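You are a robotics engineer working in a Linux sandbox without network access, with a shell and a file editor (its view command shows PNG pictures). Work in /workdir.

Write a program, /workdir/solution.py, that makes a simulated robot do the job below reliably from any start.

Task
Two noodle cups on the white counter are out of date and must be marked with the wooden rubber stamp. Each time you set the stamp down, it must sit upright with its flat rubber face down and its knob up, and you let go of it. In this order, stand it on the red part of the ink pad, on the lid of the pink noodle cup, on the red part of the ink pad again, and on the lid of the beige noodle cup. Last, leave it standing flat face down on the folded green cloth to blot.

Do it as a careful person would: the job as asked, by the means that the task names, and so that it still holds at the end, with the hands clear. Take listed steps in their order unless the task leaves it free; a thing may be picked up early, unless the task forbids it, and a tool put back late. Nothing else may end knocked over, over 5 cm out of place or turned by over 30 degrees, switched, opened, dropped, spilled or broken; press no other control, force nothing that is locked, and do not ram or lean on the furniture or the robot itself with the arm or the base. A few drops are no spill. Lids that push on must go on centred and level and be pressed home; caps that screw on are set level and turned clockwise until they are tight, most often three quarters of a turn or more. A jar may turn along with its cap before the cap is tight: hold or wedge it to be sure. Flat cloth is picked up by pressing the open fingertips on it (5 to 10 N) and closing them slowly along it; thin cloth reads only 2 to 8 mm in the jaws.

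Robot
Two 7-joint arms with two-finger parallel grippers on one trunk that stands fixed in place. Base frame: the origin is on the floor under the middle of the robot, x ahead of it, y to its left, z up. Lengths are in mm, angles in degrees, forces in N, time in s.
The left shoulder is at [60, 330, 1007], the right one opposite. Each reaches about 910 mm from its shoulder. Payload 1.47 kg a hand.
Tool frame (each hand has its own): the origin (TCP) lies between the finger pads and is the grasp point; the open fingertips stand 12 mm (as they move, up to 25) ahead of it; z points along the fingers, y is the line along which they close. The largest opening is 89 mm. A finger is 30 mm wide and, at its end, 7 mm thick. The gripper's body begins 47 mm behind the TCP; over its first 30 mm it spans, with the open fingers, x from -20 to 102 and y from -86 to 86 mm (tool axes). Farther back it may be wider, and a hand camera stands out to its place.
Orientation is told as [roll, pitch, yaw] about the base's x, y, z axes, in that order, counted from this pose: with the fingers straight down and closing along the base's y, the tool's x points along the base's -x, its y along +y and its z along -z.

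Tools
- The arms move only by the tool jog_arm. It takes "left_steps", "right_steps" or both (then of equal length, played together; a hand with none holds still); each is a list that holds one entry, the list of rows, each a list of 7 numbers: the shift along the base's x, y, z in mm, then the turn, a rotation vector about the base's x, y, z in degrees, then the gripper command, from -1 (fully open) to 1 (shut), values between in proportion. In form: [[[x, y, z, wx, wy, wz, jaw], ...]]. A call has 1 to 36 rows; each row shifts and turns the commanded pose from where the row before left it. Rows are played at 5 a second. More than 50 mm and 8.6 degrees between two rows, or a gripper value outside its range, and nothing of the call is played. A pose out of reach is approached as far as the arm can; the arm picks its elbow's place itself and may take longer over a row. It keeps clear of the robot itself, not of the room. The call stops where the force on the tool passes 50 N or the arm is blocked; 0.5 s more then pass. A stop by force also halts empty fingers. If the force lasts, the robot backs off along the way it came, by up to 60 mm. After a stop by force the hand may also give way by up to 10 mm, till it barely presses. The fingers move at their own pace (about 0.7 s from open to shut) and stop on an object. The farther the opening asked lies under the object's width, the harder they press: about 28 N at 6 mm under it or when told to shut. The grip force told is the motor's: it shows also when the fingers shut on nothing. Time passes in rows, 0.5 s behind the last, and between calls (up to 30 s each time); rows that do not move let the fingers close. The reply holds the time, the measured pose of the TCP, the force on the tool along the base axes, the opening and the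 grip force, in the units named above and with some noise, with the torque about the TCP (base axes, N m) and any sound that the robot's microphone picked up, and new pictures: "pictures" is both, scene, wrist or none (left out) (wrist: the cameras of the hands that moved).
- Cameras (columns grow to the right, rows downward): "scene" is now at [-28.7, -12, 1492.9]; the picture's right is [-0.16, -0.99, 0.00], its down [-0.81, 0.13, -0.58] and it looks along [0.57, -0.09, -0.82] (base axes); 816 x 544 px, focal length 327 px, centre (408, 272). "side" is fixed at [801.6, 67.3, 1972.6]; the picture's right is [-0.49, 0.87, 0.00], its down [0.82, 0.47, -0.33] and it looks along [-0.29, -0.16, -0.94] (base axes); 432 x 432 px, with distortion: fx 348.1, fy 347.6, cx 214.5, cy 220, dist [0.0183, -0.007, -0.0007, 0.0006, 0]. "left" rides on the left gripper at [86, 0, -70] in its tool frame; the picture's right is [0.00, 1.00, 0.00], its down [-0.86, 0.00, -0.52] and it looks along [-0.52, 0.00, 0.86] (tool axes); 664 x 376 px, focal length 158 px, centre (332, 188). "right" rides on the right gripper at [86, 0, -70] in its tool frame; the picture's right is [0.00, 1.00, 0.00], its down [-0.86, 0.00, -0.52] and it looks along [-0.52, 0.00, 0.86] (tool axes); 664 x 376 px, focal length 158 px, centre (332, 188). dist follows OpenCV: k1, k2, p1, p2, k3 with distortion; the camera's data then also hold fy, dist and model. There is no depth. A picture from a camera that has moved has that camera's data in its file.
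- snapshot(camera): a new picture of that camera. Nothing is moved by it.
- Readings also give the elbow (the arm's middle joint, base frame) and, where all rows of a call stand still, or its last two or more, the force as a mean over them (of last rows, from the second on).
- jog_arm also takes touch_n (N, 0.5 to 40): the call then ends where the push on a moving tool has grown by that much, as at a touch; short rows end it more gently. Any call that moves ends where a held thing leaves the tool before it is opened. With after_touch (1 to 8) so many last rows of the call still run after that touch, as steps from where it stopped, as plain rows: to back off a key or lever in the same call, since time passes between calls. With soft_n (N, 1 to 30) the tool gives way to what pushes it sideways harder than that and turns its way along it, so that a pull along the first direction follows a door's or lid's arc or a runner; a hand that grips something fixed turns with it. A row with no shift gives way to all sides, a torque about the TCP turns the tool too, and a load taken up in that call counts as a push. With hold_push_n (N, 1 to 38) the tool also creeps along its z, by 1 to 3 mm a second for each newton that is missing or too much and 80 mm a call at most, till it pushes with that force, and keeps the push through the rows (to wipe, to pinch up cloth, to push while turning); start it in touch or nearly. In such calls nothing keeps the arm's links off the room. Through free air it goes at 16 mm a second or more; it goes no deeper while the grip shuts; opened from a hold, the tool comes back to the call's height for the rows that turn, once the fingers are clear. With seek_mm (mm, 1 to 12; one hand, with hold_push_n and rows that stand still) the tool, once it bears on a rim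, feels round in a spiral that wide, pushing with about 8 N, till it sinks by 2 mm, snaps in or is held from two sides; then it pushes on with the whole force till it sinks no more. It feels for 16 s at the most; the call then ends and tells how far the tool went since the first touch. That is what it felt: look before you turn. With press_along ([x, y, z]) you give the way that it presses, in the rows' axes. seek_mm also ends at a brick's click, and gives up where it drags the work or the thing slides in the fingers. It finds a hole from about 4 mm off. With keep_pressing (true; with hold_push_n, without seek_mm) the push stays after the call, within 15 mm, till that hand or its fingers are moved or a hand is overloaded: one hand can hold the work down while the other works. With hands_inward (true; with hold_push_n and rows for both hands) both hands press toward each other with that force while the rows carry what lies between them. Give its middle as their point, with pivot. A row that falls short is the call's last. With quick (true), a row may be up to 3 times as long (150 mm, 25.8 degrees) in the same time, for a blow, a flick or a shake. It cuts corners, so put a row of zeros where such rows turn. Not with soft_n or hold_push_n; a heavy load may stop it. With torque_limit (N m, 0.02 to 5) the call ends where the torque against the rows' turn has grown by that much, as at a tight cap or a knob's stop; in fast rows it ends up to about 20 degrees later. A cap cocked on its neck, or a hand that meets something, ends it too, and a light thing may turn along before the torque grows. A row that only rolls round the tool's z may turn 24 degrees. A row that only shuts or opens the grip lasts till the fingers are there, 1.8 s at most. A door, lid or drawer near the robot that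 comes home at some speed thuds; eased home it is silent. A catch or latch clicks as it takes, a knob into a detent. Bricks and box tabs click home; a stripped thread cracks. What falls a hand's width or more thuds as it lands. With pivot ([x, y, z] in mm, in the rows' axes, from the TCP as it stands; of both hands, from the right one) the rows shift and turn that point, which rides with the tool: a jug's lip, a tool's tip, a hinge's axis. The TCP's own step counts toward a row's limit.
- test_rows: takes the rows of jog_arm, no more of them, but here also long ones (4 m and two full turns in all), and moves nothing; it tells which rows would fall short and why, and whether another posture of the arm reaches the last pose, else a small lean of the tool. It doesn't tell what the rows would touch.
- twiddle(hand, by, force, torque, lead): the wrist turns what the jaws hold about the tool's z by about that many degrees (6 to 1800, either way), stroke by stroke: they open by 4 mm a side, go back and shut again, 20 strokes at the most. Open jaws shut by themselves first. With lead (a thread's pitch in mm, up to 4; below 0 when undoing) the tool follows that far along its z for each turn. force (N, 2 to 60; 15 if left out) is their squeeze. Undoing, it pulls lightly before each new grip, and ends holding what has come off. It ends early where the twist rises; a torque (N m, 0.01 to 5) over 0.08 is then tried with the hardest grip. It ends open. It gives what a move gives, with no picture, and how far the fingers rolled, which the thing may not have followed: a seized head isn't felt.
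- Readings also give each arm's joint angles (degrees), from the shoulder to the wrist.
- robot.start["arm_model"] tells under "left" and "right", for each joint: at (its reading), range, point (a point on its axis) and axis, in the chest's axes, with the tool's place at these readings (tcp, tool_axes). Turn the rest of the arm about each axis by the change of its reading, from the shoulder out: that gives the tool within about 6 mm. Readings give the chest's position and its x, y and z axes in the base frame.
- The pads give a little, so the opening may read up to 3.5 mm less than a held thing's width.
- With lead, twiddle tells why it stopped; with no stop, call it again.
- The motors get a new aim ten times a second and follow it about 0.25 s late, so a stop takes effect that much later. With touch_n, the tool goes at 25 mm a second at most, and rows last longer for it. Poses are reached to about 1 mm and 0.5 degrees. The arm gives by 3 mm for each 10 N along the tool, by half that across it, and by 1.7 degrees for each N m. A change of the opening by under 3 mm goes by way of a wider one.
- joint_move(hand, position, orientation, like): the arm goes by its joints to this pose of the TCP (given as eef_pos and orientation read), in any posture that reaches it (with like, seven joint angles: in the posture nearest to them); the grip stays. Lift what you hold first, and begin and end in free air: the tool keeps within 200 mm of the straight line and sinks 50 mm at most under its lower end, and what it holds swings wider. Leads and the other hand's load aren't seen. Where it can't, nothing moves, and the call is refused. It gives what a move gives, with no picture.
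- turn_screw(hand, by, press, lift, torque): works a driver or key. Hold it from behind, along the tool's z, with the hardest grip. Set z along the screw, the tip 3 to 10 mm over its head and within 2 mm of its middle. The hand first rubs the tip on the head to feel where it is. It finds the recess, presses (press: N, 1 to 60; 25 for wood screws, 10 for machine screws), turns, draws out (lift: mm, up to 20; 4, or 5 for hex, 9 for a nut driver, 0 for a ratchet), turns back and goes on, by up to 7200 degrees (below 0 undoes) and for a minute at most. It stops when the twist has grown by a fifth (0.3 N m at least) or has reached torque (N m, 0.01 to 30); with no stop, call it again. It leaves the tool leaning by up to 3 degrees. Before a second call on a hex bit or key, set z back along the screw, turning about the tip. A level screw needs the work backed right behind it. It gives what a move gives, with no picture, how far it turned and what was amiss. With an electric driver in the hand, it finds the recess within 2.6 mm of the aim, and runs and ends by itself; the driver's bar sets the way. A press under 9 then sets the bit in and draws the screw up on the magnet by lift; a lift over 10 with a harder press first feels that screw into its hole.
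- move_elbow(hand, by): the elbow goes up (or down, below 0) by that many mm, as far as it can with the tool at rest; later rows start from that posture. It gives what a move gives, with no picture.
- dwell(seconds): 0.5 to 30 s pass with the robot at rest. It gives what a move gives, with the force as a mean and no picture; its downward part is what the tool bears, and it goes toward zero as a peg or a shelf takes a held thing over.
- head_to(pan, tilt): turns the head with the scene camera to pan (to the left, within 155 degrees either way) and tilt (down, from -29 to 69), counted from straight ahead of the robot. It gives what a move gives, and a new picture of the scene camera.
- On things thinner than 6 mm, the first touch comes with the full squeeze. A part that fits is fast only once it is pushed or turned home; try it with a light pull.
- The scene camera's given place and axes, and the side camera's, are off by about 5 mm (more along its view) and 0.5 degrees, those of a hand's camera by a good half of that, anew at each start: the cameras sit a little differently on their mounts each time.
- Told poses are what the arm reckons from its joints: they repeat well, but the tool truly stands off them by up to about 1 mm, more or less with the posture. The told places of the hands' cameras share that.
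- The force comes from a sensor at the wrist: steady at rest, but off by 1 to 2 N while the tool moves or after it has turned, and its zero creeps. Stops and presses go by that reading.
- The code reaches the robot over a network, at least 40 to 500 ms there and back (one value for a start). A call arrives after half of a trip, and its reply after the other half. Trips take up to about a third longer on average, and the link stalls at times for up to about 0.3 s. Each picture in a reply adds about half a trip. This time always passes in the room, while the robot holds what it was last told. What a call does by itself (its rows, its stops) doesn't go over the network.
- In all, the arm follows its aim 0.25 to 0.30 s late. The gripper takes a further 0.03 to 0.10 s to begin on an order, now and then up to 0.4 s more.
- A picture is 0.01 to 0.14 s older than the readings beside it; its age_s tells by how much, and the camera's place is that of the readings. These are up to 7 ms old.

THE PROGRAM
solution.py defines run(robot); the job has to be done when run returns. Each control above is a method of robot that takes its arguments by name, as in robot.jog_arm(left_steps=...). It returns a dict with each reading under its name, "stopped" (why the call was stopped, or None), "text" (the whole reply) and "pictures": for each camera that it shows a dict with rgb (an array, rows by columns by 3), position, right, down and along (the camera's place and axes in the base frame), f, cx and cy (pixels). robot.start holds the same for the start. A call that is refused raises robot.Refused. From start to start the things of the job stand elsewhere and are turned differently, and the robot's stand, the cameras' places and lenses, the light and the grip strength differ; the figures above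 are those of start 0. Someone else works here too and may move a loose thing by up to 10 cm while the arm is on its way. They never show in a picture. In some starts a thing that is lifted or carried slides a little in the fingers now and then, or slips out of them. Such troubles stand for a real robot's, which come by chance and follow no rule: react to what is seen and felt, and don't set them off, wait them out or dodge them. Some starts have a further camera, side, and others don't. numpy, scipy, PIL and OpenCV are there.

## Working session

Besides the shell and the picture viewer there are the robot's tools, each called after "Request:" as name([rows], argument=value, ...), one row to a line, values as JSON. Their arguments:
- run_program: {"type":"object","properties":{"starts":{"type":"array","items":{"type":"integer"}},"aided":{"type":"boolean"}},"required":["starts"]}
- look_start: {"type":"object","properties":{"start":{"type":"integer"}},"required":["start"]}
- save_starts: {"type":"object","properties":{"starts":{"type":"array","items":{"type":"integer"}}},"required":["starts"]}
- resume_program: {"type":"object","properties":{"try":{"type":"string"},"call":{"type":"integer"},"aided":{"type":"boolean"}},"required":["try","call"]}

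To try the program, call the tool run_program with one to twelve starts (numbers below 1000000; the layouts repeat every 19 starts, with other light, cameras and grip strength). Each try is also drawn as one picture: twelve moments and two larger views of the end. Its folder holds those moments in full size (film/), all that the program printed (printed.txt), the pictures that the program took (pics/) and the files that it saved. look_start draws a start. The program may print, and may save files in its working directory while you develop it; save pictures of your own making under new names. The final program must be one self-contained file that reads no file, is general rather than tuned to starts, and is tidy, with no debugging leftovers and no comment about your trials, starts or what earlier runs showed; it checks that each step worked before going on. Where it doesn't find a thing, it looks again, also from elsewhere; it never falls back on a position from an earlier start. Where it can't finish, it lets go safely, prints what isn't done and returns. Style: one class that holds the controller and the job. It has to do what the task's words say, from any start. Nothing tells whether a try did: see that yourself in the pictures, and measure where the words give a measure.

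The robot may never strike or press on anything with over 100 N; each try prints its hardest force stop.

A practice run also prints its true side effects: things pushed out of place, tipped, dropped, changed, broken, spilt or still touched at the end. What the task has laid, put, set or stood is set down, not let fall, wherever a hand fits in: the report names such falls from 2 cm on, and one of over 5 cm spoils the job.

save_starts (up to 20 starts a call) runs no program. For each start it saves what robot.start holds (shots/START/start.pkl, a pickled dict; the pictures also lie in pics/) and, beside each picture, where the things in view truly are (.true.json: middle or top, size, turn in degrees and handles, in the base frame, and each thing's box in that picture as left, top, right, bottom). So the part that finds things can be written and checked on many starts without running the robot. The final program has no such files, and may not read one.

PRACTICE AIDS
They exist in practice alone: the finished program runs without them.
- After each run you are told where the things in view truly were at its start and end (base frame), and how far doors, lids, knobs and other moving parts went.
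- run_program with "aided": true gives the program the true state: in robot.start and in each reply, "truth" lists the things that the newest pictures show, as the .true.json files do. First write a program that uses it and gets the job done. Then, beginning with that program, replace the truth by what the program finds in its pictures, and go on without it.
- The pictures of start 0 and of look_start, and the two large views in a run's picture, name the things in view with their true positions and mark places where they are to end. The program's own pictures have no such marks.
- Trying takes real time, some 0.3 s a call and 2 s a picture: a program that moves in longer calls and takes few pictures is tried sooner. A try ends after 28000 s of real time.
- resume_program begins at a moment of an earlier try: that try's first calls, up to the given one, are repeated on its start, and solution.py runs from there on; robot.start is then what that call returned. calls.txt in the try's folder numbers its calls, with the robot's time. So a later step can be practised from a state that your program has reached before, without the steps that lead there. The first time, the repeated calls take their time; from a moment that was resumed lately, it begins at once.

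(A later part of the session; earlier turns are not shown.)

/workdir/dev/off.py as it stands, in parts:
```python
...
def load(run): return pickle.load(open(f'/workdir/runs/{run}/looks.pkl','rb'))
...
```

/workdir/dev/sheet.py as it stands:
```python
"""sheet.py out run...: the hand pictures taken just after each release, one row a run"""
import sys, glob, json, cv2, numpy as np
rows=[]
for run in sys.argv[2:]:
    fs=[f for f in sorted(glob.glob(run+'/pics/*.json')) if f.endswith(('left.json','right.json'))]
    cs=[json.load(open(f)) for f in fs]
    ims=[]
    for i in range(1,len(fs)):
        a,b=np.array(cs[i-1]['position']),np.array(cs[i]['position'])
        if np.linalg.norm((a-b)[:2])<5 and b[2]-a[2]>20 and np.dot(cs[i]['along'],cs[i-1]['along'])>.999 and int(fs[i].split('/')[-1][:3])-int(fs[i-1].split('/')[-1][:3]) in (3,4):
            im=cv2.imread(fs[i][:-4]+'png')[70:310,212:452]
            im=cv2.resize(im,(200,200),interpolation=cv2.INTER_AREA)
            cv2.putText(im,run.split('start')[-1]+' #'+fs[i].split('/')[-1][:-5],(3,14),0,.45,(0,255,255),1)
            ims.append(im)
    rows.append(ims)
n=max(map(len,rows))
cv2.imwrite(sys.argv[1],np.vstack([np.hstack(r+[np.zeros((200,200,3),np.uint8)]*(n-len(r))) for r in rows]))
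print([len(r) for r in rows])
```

View /workdir/my/sheet019.png

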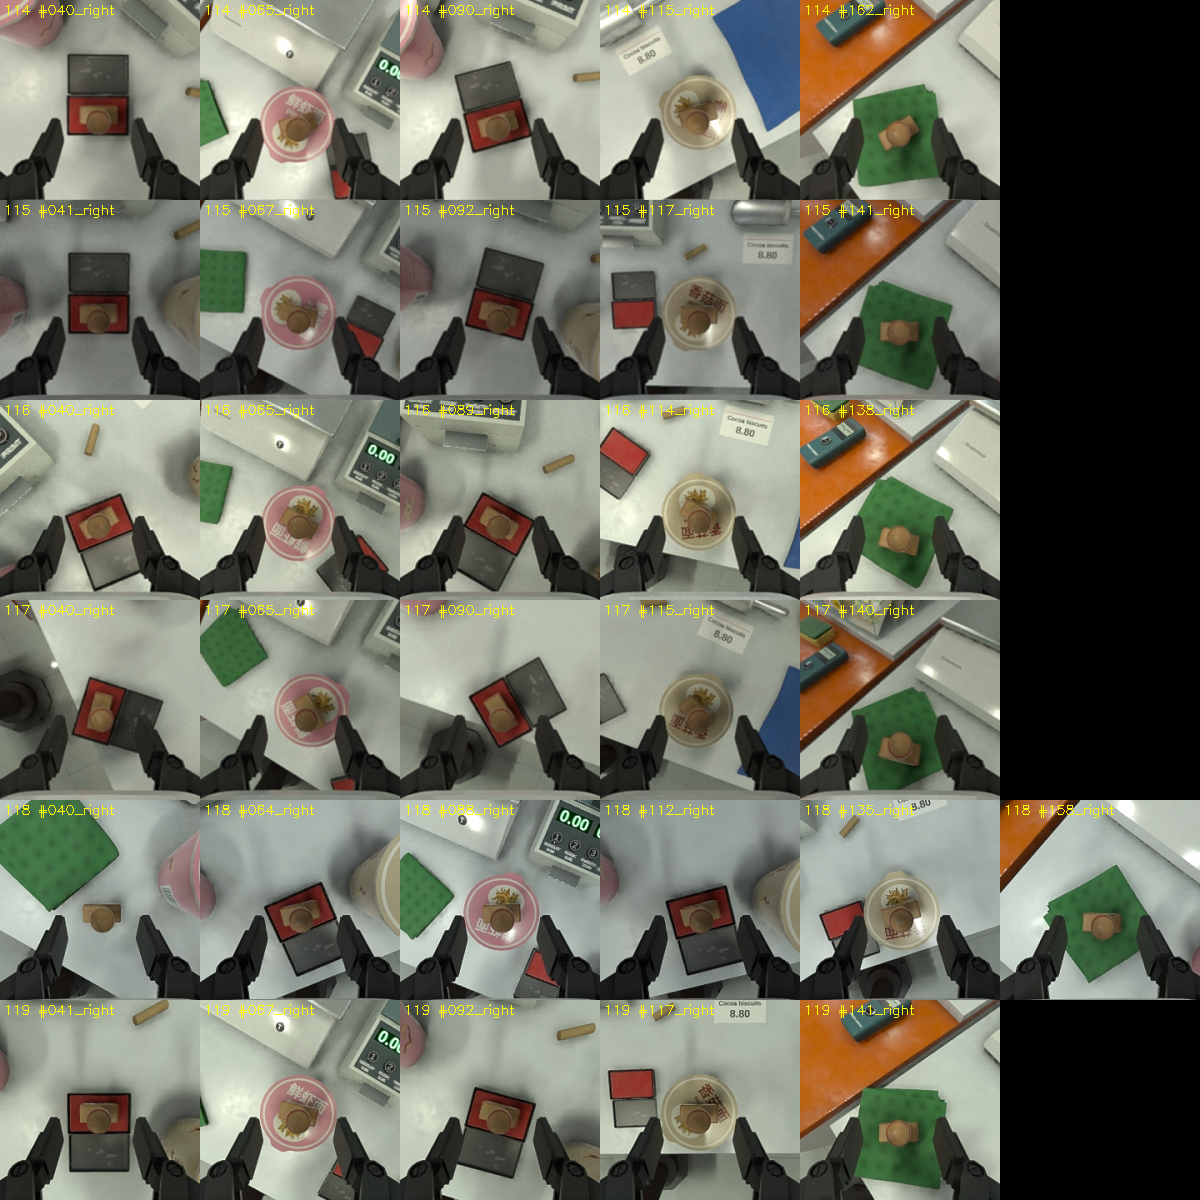

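Request:
run_program(starts=[120,121,122,123,124,125,126])

```text
start 120: the program ran to its end; ended at 140 s after 121 calls; force stops 0; side effects: none; picture: runs/020_start120/film.png
truly, at the start (base frame, mm): rubber stamp middle [614.0, -56.0, 839.0], turned 132.0 degrees; ink pad top [543.0, -179.0, 814.0], turned -98.0 degrees; prawn noodle cup middle [769.0, 27.0, 856.0], turned -99.0 degrees; mushroom noodle cup middle [677.0, -355.0, 856.0], turned 110.0 degrees; folded cleaning cloth middle [702.0, 251.0, 810.0], turned 150.0 degrees; ink pad middle [579.0, -184.0, 808.0], turned -98.0 degrees
truly, at the end (base frame, mm): rubber stamp middle [702.0, 250.0, 859.0], turned 130.0 degrees; ink pad top [543.0, -179.0, 814.0], turned -98.0 degrees; prawn noodle cup middle [769.0, 27.0, 856.0], turned -99.0 degrees; mushroom noodle cup middle [677.0, -355.0, 856.0], turned 110.0 degrees; folded cleaning cloth middle [702.0, 251.0, 810.0], turned 150.0 degrees
truly, parts that move: rusk price key slides from 0 (shut) to 2 (open) mm: -0 at the start, -0 to -0 on the way, -0 at the end; biscuit price key slides from 0 (shut) to 2 (open) mm: -0 at the start, -0 to -0 on the way, -0 at the end; sweets price key slides from 0 (shut) to 2 (open) mm: -0 at the start, -0 to -0 on the way, -0 at the end; print key slides from 0 (shut) to 2 (open) mm: -0 at the start, -0 to -0 on the way, -0 at the end; left counter drawer slides from 0 (shut) to 380 (open) mm: 0 at the start, 0 to 0 on the way, 0 at the end; shop scale tare button slides from 0 (shut) to 2 (open) mm: -0 at the start, -0 to -0 on the way, -0 at the end; printer lid turns from 0 (shut) to 105 (open) degrees: -0 at the start, -0 to -0 on the way, -0 at the end; scan key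 slides from 0 (shut) to 2 (open) mm: -0 at the start, -0 to -0 on the way, -0 at the end
Both cups are stamped and the stamp stands on the cloth.

start 121: the program ran to its end; ended at 157 s after 121 calls; force stops 0; side effects: none; picture: runs/020_start121/film.png
truly, at the start (base frame, mm): rubber stamp middle [671.0, 10.0, 839.0], turned -109.0 degrees; ink pad top [631.0, -221.0, 814.0], turned 114.0 degrees; prawn noodle cup middle [780.0, 70.0, 856.0], turned -90.0 degrees; mushroom noodle cup middle [736.0, -470.0, 856.0], turned 175.0 degrees; folded cleaning cloth middle [607.0, 326.0, 810.0], turned -16.0 degrees; ink pad middle [598.0, -236.0, 808.0], turned 114.0 degrees
truly, at the end (base frame, mm): rubber stamp middle [607.0, 327.0, 859.0], turned -43.0 degrees; ink pad top [631.0, -221.0, 814.0], turned 114.0 degrees; prawn noodle cup middle [780.0, 70.0, 856.0], turned -90.0 degrees; mushroom noodle cup middle [736.0, -470.0, 856.0], turned 175.0 degrees; folded cleaning cloth middle [607.0, 326.0, 810.0], turned -16.0 degrees
truly, parts that move: biscuit price key slides from 0 (shut) to 2 (open) mm: -0 at the start, -0 to -0 on the way, -0 at the end; rusk price key slides from 0 (shut) to 2 (open) mm: -0 at the start, -0 to -0 on the way, -0 at the end; sweets price key slides from 0 (shut) to 2 (open) mm: -0 at the start, -0 to -0 on the way, -0 at the end; print key slides from 0 (shut) to 2 (open) mm: -0 at the start, -0 to -0 on the way, -0 at the end; shop scale tare button slides from 0 (shut) to 2 (open) mm: -0 at the start, -0 to -0 on the way, -0 at the end; left counter drawer slides from 0 (shut) to 380 (open) mm: 0 at the start, 0 to 0 on the way, 0 at the end; printer lid turns from 0 (shut) to 105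 (open) degrees: -0 at the start, -0 to -0 on the way, -0 at the end; spray bottle trigger turns from 0 (shut) to 20 (open) degrees: -0 at the start, -0 to -0 on the way, -0 at the end
Both cups are stamped and the stamp stands on the cloth.

start 122: the program ran to its end; ended at 159 s after 123 calls; force stops 0; side effects: none; picture: runs/020_start122/film.png
truly, at the start (base frame, mm): rubber stamp middle [506.0, 108.0, 839.0], turned 38.0 degrees; ink pad top [538.0, -61.0, 814.0], turned -98.0 degrees; prawn noodle cup middle [709.0, 114.0, 856.0], turned -166.0 degrees; mushroom noodle cup middle [600.0, -239.0, 856.0], turned -99.0 degrees; folded cleaning cloth middle [603.0, 396.0, 810.0], turned -105.0 degrees; ink pad middle [574.0, -66.0, 808.0], turned -98.0 degrees
truly, at the end (base frame, mm): rubber stamp middle [605.0, 395.0, 859.0], turned 139.0 degrees; ink pad top [538.0, -61.0, 814.0], turned -98.0 degrees; prawn noodle cup middle [709.0, 114.0, 856.0], turned -166.0 degrees; mushroom noodle cup middle [600.0, -239.0, 856.0], turned -99.0 degrees; folded cleaning cloth middle [603.0, 396.0, 810.0], turned -105.0 degrees; scan key middle [665.0, 610.0, 829.0], slid to -0.0 (shut 0.0, open 2.0)
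truly, parts that move: scan key slides from 0 (shut) to 2 (open) mm: -0 at the start, -0 to -0 on the way, -0 at the end; biscuit price key slides from 0 (shut) to 2 (open) mm: -0 at the start, -0 to -0 on the way, -0 at the end; rusk price key slides from 0 (shut) to 2 (open) mm: -0 at the start, -0 to -0 on the way, -0 at the end; sweets price key slides from 0 (shut) to 2 (open) mm: -0 at the start, -0 to -0 on the way, -0 at the end; print key slides from 0 (shut) to 2 (open) mm: -0 at the start, -0 to -0 on the way, -0 at the end; shop scale tare button slides from 0 (shut) to 2 (open) mm: -0 at the start, -0 to -0 on the way, -0 at the end; left counter drawer slides from 0 (shut) to 380 (open) mm: 0 at the start, 0 to 0 on the way, 0 at the end; printer lid turns from 0 (shut) to 105 (open) degrees: -0 at the start, -0 to -0 on the way, -0 at the end
Both cups are stamped and the stamp stands on the cloth.

start 123: the program ran to its end; ended at 148 s after 121 calls; force stops 0; side effects: none; picture: runs/020_start123/film.png
truly, at the start (base frame, mm): rubber stamp middle [635.0, 8.0, 839.0], turned -138.0 degrees; ink pad top [699.0, -164.0, 814.0], turned 79.0 degrees; prawn noodle cup middle [758.0, 39.0, 856.0], turned -176.0 degrees; mushroom noodle cup middle [636.0, -343.0, 856.0], turned -126.0 degrees; folded cleaning cloth middle [690.0, 241.0, 810.0], turned 110.0 degrees
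truly, at the end (base frame, mm): rubber stamp middle [689.0, 239.0, 859.0], turned -47.0 degrees; ink pad top [699.0, -164.0, 814.0], turned 79.0 degrees; prawn noodle cup middle [758.0, 39.0, 856.0], turned -176.0 degrees; mushroom noodle cup middle [636.0, -343.0, 856.0], turned -126.0 degrees; folded cleaning cloth middle [690.0, 241.0, 810.0], turned 110.0 degrees
truly, parts that move: left counter drawer slides from 0 (shut) to 380 (open) mm: 0 at the start, 0 to 0 on the way, 0 at the end; shop scale tare button slides from 0 (shut) to 2 (open) mm: -0 at the start, -0 to -0 on the way, -0 at the end; biscuit price key slides from 0 (shut) to 2 (open) mm: -0 at the start, -0 to -0 on the way, -0 at the end; rusk price key slides from 0 (shut) to 2 (open) mm: -0 at the start, -0 to -0 on the way, -0 at the end; sweets price key slides from 0 (shut) to 2 (open) mm: -0 at the start, -0 to -0 on the way, -0 at the end; print key slides from 0 (shut) to 2 (open) mm: -0 at the start, -0 to -0 on the way, -0 at the end; printer lid turns from 0 (shut) to 105 (open) degrees: -0 at the start, -0 to -0 on the way, -0 at the end; scan key slides from 0 (shut) to 2 (open) mm: -0 at the start, -0 to -0 on the way, -0 at the end
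Both cups are stamped and the stamp stands on the cloth.

start 124: the program ran to its end; ended at 141 s after 121 calls; force stops 0; side effects: none; picture: runs/020_start124/film.png
truly, at the start (base frame, mm): rubber stamp middle [717.0, 100.0, 839.0], turned -143.0 degrees; ink pad top [810.0, -94.0, 814.0], turned 83.0 degrees; prawn noodle cup middle [830.0, 70.0, 856.0], turned -90.0 degrees; mushroom noodle cup middle [804.0, -403.0, 856.0], turned 31.0 degrees; folded cleaning cloth middle [766.0, 253.0, 810.0], turned -71.0 degrees
truly, at the end (base frame, mm): rubber stamp middle [745.0, 233.0, 859.0], turned -51.0 degrees; ink pad top [810.0, -94.0, 814.0], turned 83.0 degrees; prawn noodle cup middle [830.0, 70.0, 856.0], turned -90.0 degrees; mushroom noodle cup middle [804.0, -403.0, 856.0], turned 31.0 degrees; folded cleaning cloth middle [766.0, 253.0, 810.0], turned -71.0 degrees
truly, parts that move: shop scale tare button slides from 0 (shut) to 2 (open) mm: -0 at the start, -0 to -0 on the way, -0 at the end; biscuit price key slides from 0 (shut) to 2 (open) mm: -0 at the start, -0 to -0 on the way, -0 at the end; rusk price key slides from 0 (shut) to 2 (open) mm: -0 at the start, -0 to -0 on the way, -0 at the end; sweets price key slides from 0 (shut) to 2 (open) mm: -0 at the start, -0 to -0 on the way, -0 at the end; print key slides from 0 (shut) to 2 (open) mm: -0 at the start, -0 to -0 on the way, -0 at the end; left counter drawer slides from 0 (shut) to 380 (open) mm: 0 at the start, 0 to 0 on the way, 0 at the end; printer lid turns from 0 (shut) to 105 (open) degrees: -0 at the start, -0 to -0 on the way, -0 at the end; right counter drawer slides from 0 (shut) to 380 (open) mm: 0 at the start, 0 to 0 on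 the way, 0 at the end
Both cups are stamped and the stamp stands on the cloth.

start 125: the program ran to its end; ended at 159 s after 121 calls; force stops 0; side effects: none; picture: runs/020_start125/film.png
truly, at the start (base frame, mm): rubber stamp middle [637.0, -96.0, 839.0], turned 45.0 degrees; ink pad top [530.0, -179.0, 814.0], turned -178.0 degrees; prawn noodle cup middle [638.0, 61.0, 856.0], turned 49.0 degrees; mushroom noodle cup middle [694.0, -516.0, 856.0], turned -108.0 degrees; folded cleaning cloth middle [662.0, 319.0, 810.0], turned 44.0 degrees; ink pad middle [531.0, -215.0, 808.0], turned -178.0 degrees
truly, at the end (base frame, mm): rubber stamp middle [659.0, 320.0, 859.0], turned -27.0 degrees; ink pad top [530.0, -179.0, 814.0], turned -178.0 degrees; prawn noodle cup middle [638.0, 61.0, 856.0], turned 49.0 degrees; mushroom noodle cup middle [694.0, -516.0, 856.0], turned -108.0 degrees; folded cleaning cloth middle [662.0, 319.0, 810.0], turned 44.0 degrees; scan key middle [665.0, 560.0, 829.0], slid to -0.0 (shut 0.0, open 2.0); price checker middle [680.0, 560.0, 814.0], turned -90.0 degrees
truly, parts that move: scan key slides from 0 (shut) to 2 (open) mm: -0 at the start, -0 to -0 on the way, -0 at the end; print key slides from 0 (shut) to 2 (open) mm: -0 at the start, -0 to -0 on the way, -0 at the end; sweets price key slides from 0 (shut) to 2 (open) mm: -0 at the start, -0 to -0 on the way, -0 at the end; rusk price key slides from 0 (shut) to 2 (open) mm: -0 at the start, -0 to -0 on the way, -0 at the end; biscuit price key slides from 0 (shut) to 2 (open) mm: -0 at the start, -0 to -0 on the way, -0 at the end; left counter drawer slides from 0 (shut) to 380 (open) mm: 0 at the start, 0 to 0 on the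 way, 0 at the end; shop scale tare button slides from 0 (shut) to 2 (open) mm: -0 at the start, -0 to -0 on the way, -0 at the end; printer lid turns from 0 (shut) to 105 (open) degrees: -0 at the start, -0 to -0 on the way, -0 at the end
Both cups are stamped and the stamp stands on the cloth.

start 126: the program ran to its end; ended at 192 s after 121 calls; force stops 0; side effects: none; picture: runs/020_start126/film.png
truly, at the start (base frame, mm): rubber stamp middle [514.0, -87.0, 839.0], turned -26.0 degrees; ink pad top [713.0, -78.0, 814.0], turned 68.0 degrees; prawn noodle cup middle [662.0, 111.0, 856.0], turned 7.0 degrees; mushroom noodle cup middle [564.0, -252.0, 856.0], turned 110.0 degrees; folded cleaning cloth middle [564.0, 323.0, 810.0], turned -68.0 degrees
truly, at the end (base frame, mm): rubber stamp middle [567.0, 324.0, 859.0], turned -52.0 degrees; ink pad top [713.0, -78.0, 814.0], turned 68.0 degrees; prawn noodle cup middle [662.0, 111.0, 856.0], turned 7.0 degrees; mushroom noodle cup middle [564.0, -252.0, 856.0], turned 110.0 degrees; folded cleaning cloth middle [564.0, 323.0, 810.0], turned -68.0 degrees; scan key middle [665.0, 560.0, 829.0], slid to -0.0 (shut 0.0, open 2.0); price checker middle [680.0, 560.0, 814.0], turned -90.0 degrees
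truly, parts that move: scan key slides from 0 (shut) to 2 (open) mm: -0 at the start, -0 to -0 on the way, -0 at the end; left counter drawer slides from 0 (shut) to 380 (open) mm: 0 at the start, 0 to 0 on the way, 0 at the end; sweets price key slides from 0 (shut) to 2 (open) mm: -0 at the start, -0 to -0 on the way, -0 at the end; rusk price key slides from 0 (shut) to 2 (open) mm: -0 at the start, -0 to -0 on the way, -0 at the end; print key slides from 0 (shut) to 2 (open) mm: -0 at the start, -0 to -0 on the way, -0 at the end; biscuit price key slides from 0 (shut) to 2 (open) mm: -0 at the start, -0 to -0 on the way, -0 at the end; shop scale tare button slides from 0 (shut) to 2 (open) mm: -0 at the start, -0 to -0 on the way, -0 at the end; printer lid turns from 0 (shut) to 105 (open) degrees: -0 at the start, -0 to -0 on the way, -0 at the end
Both cups are stamped and the stamp stands on the cloth.
```

Request:
run_program(starts=[127,128,129,130,131,132])

```text
start 127: the program ran to its end; ended at 146 s after 121 calls; force stops 0; side effects: none; picture: runs/021_start127/film.png
truly, at the start (base frame, mm): rubber stamp middle [615.0, 20.0, 839.0], turned -49.0 degrees; ink pad top [629.0, -95.0, 814.0], turned -99.0 degrees; prawn noodle cup middle [771.0, 113.0, 856.0], turned -105.0 degrees; mushroom noodle cup middle [654.0, -453.0, 856.0], turned -94.0 degrees; folded cleaning cloth middle [649.0, 338.0, 810.0], turned 31.0 degrees
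truly, at the end (base frame, mm): rubber stamp middle [625.0, 319.0, 859.0], turned -39.0 degrees; ink pad top [629.0, -95.0, 814.0], turned -99.0 degrees; prawn noodle cup middle [771.0, 113.0, 856.0], turned -105.0 degrees; mushroom noodle cup middle [654.0, -453.0, 856.0], turned -94.0 degrees; folded cleaning cloth middle [649.0, 338.0, 810.0], turned 31.0 degrees
truly, parts that move: sweets price key slides from 0 (shut) to 2 (open) mm: -0 at the start, -0 to -0 on the way, -0 at the end; rusk price key slides from 0 (shut) to 2 (open) mm: -0 at the start, -0 to -0 on the way, -0 at the end; print key slides from 0 (shut) to 2 (open) mm: -0 at the start, -0 to -0 on the way, -0 at the end; biscuit price key slides from 0 (shut) to 2 (open) mm: -0 at the start, -0 to -0 on the way, -0 at the end; left counter drawer slides from 0 (shut) to 380 (open) mm: 0 at the start, 0 to 0 on the way, 0 at the end; shop scale tare button slides from 0 (shut) to 2 (open) mm: -0 at the start, -0 to -0 on the way, -0 at the end; printer lid turns from 0 (shut) to 105 (open) degrees: -0 at the start, -0 to -0 on the way, -0 at the end; right counter drawer slides from 0 (shut) to 380 (open) mm: 0 at the start, 0 to 0 on the way, 0 at the end
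Both cups are stamped and the stamp stands on the cloth.

start 128: the program ran to its end; ended at 209 s after 179 calls; force stops 0; side effects: stamp tipped; stamp on the floor; picture: runs/021_start128/film.png
truly, at the start (base frame, mm): rubber stamp middle [565.0, 111.0, 839.0], turned 84.0 degrees; ink pad top [549.0, -21.0, 814.0], turned -145.0 degrees; prawn noodle cup middle [703.0, 145.0, 856.0], turned -165.0 degrees; mushroom noodle cup middle [593.0, -437.0, 856.0], turned -8.0 degrees; folded cleaning cloth middle [555.0, 384.0, 810.0], turned 40.0 degrees; ink pad middle [570.0, -51.0, 808.0], turned -145.0 degrees
truly, at the end (base frame, mm): rubber stamp middle [424.0, -86.0, 16.0], turned 120.0 degrees; ink pad top [549.0, -21.0, 814.0], turned -145.0 degrees; prawn noodle cup middle [703.0, 145.0, 856.0], turned -165.0 degrees; mushroom noodle cup middle [593.0, -437.0, 856.0], turned -8.0 degrees; folded cleaning cloth middle [555.0, 384.0, 810.0], turned 40.0 degrees; scan key middle [665.0, 610.0, 829.0], slid to -0.0 (shut 0.0, open 2.0)
truly, parts that move: scan key slides from 0 (shut) to 2 (open) mm: -0 at the start, -0 to -0 on the way, -0 at the end; biscuit price key slides from 0 (shut) to 2 (open) mm: -0 at the start, -0 to -0 on the way, -0 at the end; rusk price key slides from 0 (shut) to 2 (open) mm: -0 at the start, -0 to -0 on the way, -0 at the end; sweets price key slides from 0 (shut) to 2 (open) mm: -0 at the start, -0 to -0 on the way, -0 at the end; shop scale tare button slides from 0 (shut) to 2 (open) mm: -0 at the start, -0 to -0 on the way, -0 at the end; print key slides from 0 (shut) to 2 (open) mm: -0 at the start, -0 to -0 on the way, -0 at the end; left counter drawer slides from 0 (shut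) to 380 (open) mm: 0 at the start, 0 to 0 on the way, 0 at the end; printer lid turns from 0 (shut) to 105 (open) degrees: -0 at the start, -0 to -0 on the way, -0 at the end
On the way to the cloth: the stamp slipped out of the fingers.
Stopped: the stamp is not to be found within reach. Not done: standing the stamp on the cloth

start 129: the program ran to its end; ended at 148 s after 123 calls; force stops 0; side effects: none; picture: runs/021_start129/film.png
truly, at the start (base frame, mm): rubber stamp middle [646.0, 206.0, 839.0], turned 23.0 degrees; ink pad top [699.0, -123.0, 814.0], turned 13.0 degrees; prawn noodle cup middle [711.0, 95.0, 856.0], turned -90.0 degrees; mushroom noodle cup middle [690.0, -330.0, 856.0], turned 9.0 degrees; folded cleaning cloth middle [633.0, 384.0, 810.0], turned -45.0 degrees; ink pad middle [691.0, -87.0, 808.0], turned 13.0 degrees
truly, at the end (base frame, mm): rubber stamp middle [614.0, 360.0, 859.0], turned -24.0 degrees; ink pad top [699.0, -123.0, 814.0], turned 13.0 degrees; prawn noodle cup middle [711.0, 95.0, 856.0], turned -90.0 degrees; mushroom noodle cup middle [690.0, -330.0, 856.0], turned 9.0 degrees; folded cleaning cloth middle [633.0, 384.0, 810.0], turned -45.0 degrees
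truly, parts that move: shop scale tare button slides from 0 (shut) to 2 (open) mm: -0 at the start, -0 to -0 on the way, -0 at the end; left counter drawer slides from 0 (shut) to 380 (open) mm: 0 at the start, 0 to 0 on the way, 0 at the end; biscuit price key slides from 0 (shut) to 2 (open) mm: -0 at the start, -0 to -0 on the way, -0 at the end; rusk price key slides from 0 (shut) to 2 (open) mm: -0 at the start, -0 to -0 on the way, -0 at the end; sweets price key slides from 0 (shut) to 2 (open) mm: -0 at the start, -0 to -0 on the way, -0 at the end; print key slides from 0 (shut) to 2 (open) mm: -0 at the start, -0 to -0 on the way, -0 at the end; scan key slides from 0 (shut) to 2 (open) mm: -0 at the start, -0 to -0 on the way, -0 at the end; printer lid turns from 0 (shut) to 105 (open) degrees: -0 at the start, -0 to -0 on the way, -0 at the end
Both cups are stamped and the stamp stands on the cloth.

start 130: the program ran to its end; ended at 174 s after 121 calls; force stops 0; side effects: none; picture: runs/021_start130/film.png
truly, at the start (base frame, mm): rubber stamp middle [493.0, 22.0, 839.0], turned 60.0 degrees; ink pad top [523.0, -238.0, 814.0], turned -2.0 degrees; prawn noodle cup middle [730.0, 70.0, 856.0], turned -90.0 degrees; mushroom noodle cup middle [697.0, -259.0, 856.0], turned 129.0 degrees; folded cleaning cloth middle [660.0, 267.0, 810.0], turned 90.0 degrees; ink pad middle [525.0, -202.0, 808.0], turned -2.0 degrees
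truly, at the end (base frame, mm): rubber stamp middle [659.0, 269.0, 859.0], turned -29.0 degrees; ink pad top [523.0, -238.0, 814.0], turned -2.0 degrees; prawn noodle cup middle [730.0, 70.0, 856.0], turned -90.0 degrees; mushroom noodle cup middle [697.0, -259.0, 856.0], turned 129.0 degrees; folded cleaning cloth middle [660.0, 267.0, 810.0], turned 90.0 degrees; scan key middle [665.0, 560.0, 829.0], slid to -0.0 (shut 0.0, open 2.0); ink pad middle [525.0, -202.0, 808.0], turned -2.0 degrees; price checker middle [680.0, 560.0, 814.0], turned -90.0 degrees
truly, parts that move: scan key slides from 0 (shut) to 2 (open) mm: -0 at the start, -0 to -0 on the way, -0 at the end; left counter drawer slides from 0 (shut) to 380 (open) mm: 0 at the start, 0 to 0 on the way, 0 at the end; shop scale tare button slides from 0 (shut) to 2 (open) mm: -0 at the start, -0 to -0 on the way, -0 at the end; biscuit price key slides from 0 (shut) to 2 (open) mm: -0 at the start, -0 to -0 on the way, -0 at the end; rusk price key slides from 0 (shut) to 2 (open) mm: -0 at the start, -0 to -0 on the way, -0 at the end; sweets price key slides from 0 (shut) to 2 (open) mm: -0 at the start, -0 to -0 on the way, -0 at the end; print key slides from 0 (shut) to 2 (open) mm: -0 at the start, -0 to -0 on the way, -0 at the end; printer lid turns from 0 (shut) to 105 (open) degrees: -0 at the start, -0 to -0 on the way, -0 at the end
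Both cups are stamped and the stamp stands on the cloth.

start 131: the program ran to its end; ended at 214 s after 140 calls; force stops 0; side effects: none; picture: runs/021_start131/film.png
truly, at the start (base frame, mm): rubber stamp middle [607.0, -61.0, 839.0], turned 174.0 degrees; ink pad top [752.0, -62.0, 814.0], turned -124.0 degrees; prawn noodle cup middle [801.0, 120.0, 856.0], turned -2.0 degrees; mushroom noodle cup middle [714.0, -388.0, 856.0], turned -179.0 degrees; folded cleaning cloth middle [670.0, 388.0, 810.0], turned -10.0 degrees
truly, at the end (base frame, mm): rubber stamp middle [671.0, 390.0, 859.0], turned 20.0 degrees; ink pad top [752.0, -62.0, 814.0], turned -124.0 degrees; prawn noodle cup middle [801.0, 120.0, 856.0], turned -2.0 degrees; mushroom noodle cup middle [714.0, -388.0, 856.0], turned -179.0 degrees; folded cleaning cloth middle [670.0, 388.0, 810.0], turned -10.0 degrees
truly, parts that move: left counter drawer slides from 0 (shut) to 380 (open) mm: 0 at the start, 0 to 0 on the way, 0 at the end; sweets price key slides from 0 (shut) to 2 (open) mm: -0 at the start, -0 to -0 on the way, -0 at the end; print key slides from 0 (shut) to 2 (open) mm: -0 at the start, -0 to -0 on the way, -0 at the end; rusk price key slides from 0 (shut) to 2 (open) mm: -0 at the start, -0 to -0 on the way, -0 at the end; biscuit price key slides from 0 (shut) to 2 (open) mm: -0 at the start, -0 to -0 on the way, -0 at the end; shop scale tare button slides from 0 (shut) to 2 (open) mm: -0 at the start, -0 to -0 on the way, -0 at the end; printer lid turns from 0 (shut) to 105 (open) degrees: -0 at the start, -0 to -0 on the way, -0 at the end; right counter drawer slides from 0 (shut) to 380 (open) mm: 0 at the start, 0 to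 0 on the way, 0 at the end
Both cups are stamped and the stamp stands on the cloth.

start 132: the program ran to its end; ended at 176 s after 121 calls; force stops 0; side effects: none; picture: runs/021_start132/film.png
truly, at the start (base frame, mm): rubber stamp middle [562.0, 71.0, 839.0], turned -133.0 degrees; ink pad top [626.0, -192.0, 814.0], turned 16.0 degrees; prawn noodle cup middle [780.0, 20.0, 856.0], turned -90.0 degrees; mushroom noodle cup middle [621.0, -376.0, 856.0], turned -76.0 degrees; folded cleaning cloth middle [729.0, 297.0, 810.0], turned 108.0 degrees; ink pad middle [616.0, -157.0, 808.0], turned 16.0 degrees
truly, at the end (base frame, mm): rubber stamp middle [704.0, 274.0, 859.0], turned -80.0 degrees; ink pad top [626.0, -192.0, 814.0], turned 16.0 degrees; prawn noodle cup middle [780.0, 20.0, 856.0], turned -90.0 degrees; mushroom noodle cup middle [621.0, -376.0, 856.0], turned -76.0 degrees; folded cleaning cloth middle [729.0, 297.0, 810.0], turned 108.0 degrees
truly, parts that move: left counter drawer slides from 0 (shut) to 380 (open) mm: 0 at the start, 0 to 0 on the way, 0 at the end; shop scale tare button slides from 0 (shut) to 2 (open) mm: -0 at the start, -0 to -0 on the way, -0 at the end; biscuit price key slides from 0 (shut) to 2 (open) mm: -0 at the start, -0 to -0 on the way, -0 at the end; rusk price key slides from 0 (shut) to 2 (open) mm: -0 at the start, -0 to -0 on the way, -0 at the end; sweets price key slides from 0 (shut) to 2 (open) mm: -0 at the start, -0 to -0 on the way, -0 at the end; print key slides from 0 (shut) to 2 (open) mm: -0 at the start, -0 to -0 on the way, -0 at the end; printer lid turns from 0 (shut) to 105 (open) degrees: -0 at the start, -0 to -0 on the way, -0 at the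 end; scan key slides from 0 (shut) to 2 (open) mm: -0 at the start, -0 to -0 on the way, -0 at the end
Both cups are stamped and the stamp stands on the cloth.
```

```bash
cd /workdir; sed -n 96,125p runs/021_start128/calls.txt | tr '\n' ';'; echo; for f in runs/021_start128/pics/1[0-4]*.json; do echo -n "$(basename $f) "; python3 -c "
import json;d=json.load(open('$f'));print(d['position'],d['along'])"; done; python3 dev/sheet.py my/sheet020.png runs/020_start*; python3 dev/sheet.py my/sheet021.png runs/021_start*
```

```text
96 117.4 s jog_arm;97 117.5 s snapshot;98 118.1 s test_rows;99 120.3 s jog_arm;100 120.5 s snapshot;101 121.8 s jog_arm;102 124.6 s jog_arm;103 124.7 s snapshot;104 126.0 s jog_arm;105 127.3 s jog_arm;106 128.6 s jog_arm;107 128.7 s snapshot;108 129.0 s test_rows;109 132.5 s jog_arm;110 134.6 s dwell;111 135.9 s jog_arm;112 136.0 s snapshot;113 140.9 s jog_arm;114 142.2 s joint_move;115 142.3 s test_rows;116 144.7 s jog_arm;117 144.8 s snapshot;118 145.1 s test_rows;119 146.4 s jog_arm;120 146.6 s snapshot;121 149.2 s jog_arm;122 150.1 s joint_move;123 150.2 s test_rows;124 153.5 s jog_arm;125 153.6 s snapshot;
101_scene.json [-18.2, 0.0, 1506.6] [0.7079, 0.0, -0.7063]
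104_right.json [628.3, -422.1, 1109.5] [-0.0553, -0.0263, -0.9982]
107_right.json [631.0, -418.1, 1098.9] [-0.071, -0.0736, -0.9947]
110_right.json [631.3, -419.3, 1083.8] [-0.0705, -0.0726, -0.9949]
114_right.json [631.5, -418.7, 1135.8] [-0.0735, -0.0718, -0.9947]
117_right.json [582.3, -437.3, 1144.2] [0.352, -0.0445, -0.9349]
121_right.json [582.2, -435.2, 1090.8] [0.3506, -0.0384, -0.9357]
125_scene.json [-18.2, 0.0, 1506.6] [0.7079, 0.0, -0.7063]
131_right.json [569.2, -137.6, 1140.1] [0.3387, 0.1086, -0.9346]
137_left.json [682.4, 484.6, 1138.7] [-0.0179, -0.0095, -0.9998]
140_left.json [738.2, 550.5, 1144.2] [-0.2248, -0.0544, -0.9729]
146_right.json [795.4, -708.2, 1173.7] [0.1663, -0.0874, -0.9822]
149_right.json [707.2, -605.3, 1173.3] [0.3446, -0.1864, -0.9201]
[5, 5, 5, 5, 5, 5, 5]
[5, 4, 5, 5, 5, 5]
```

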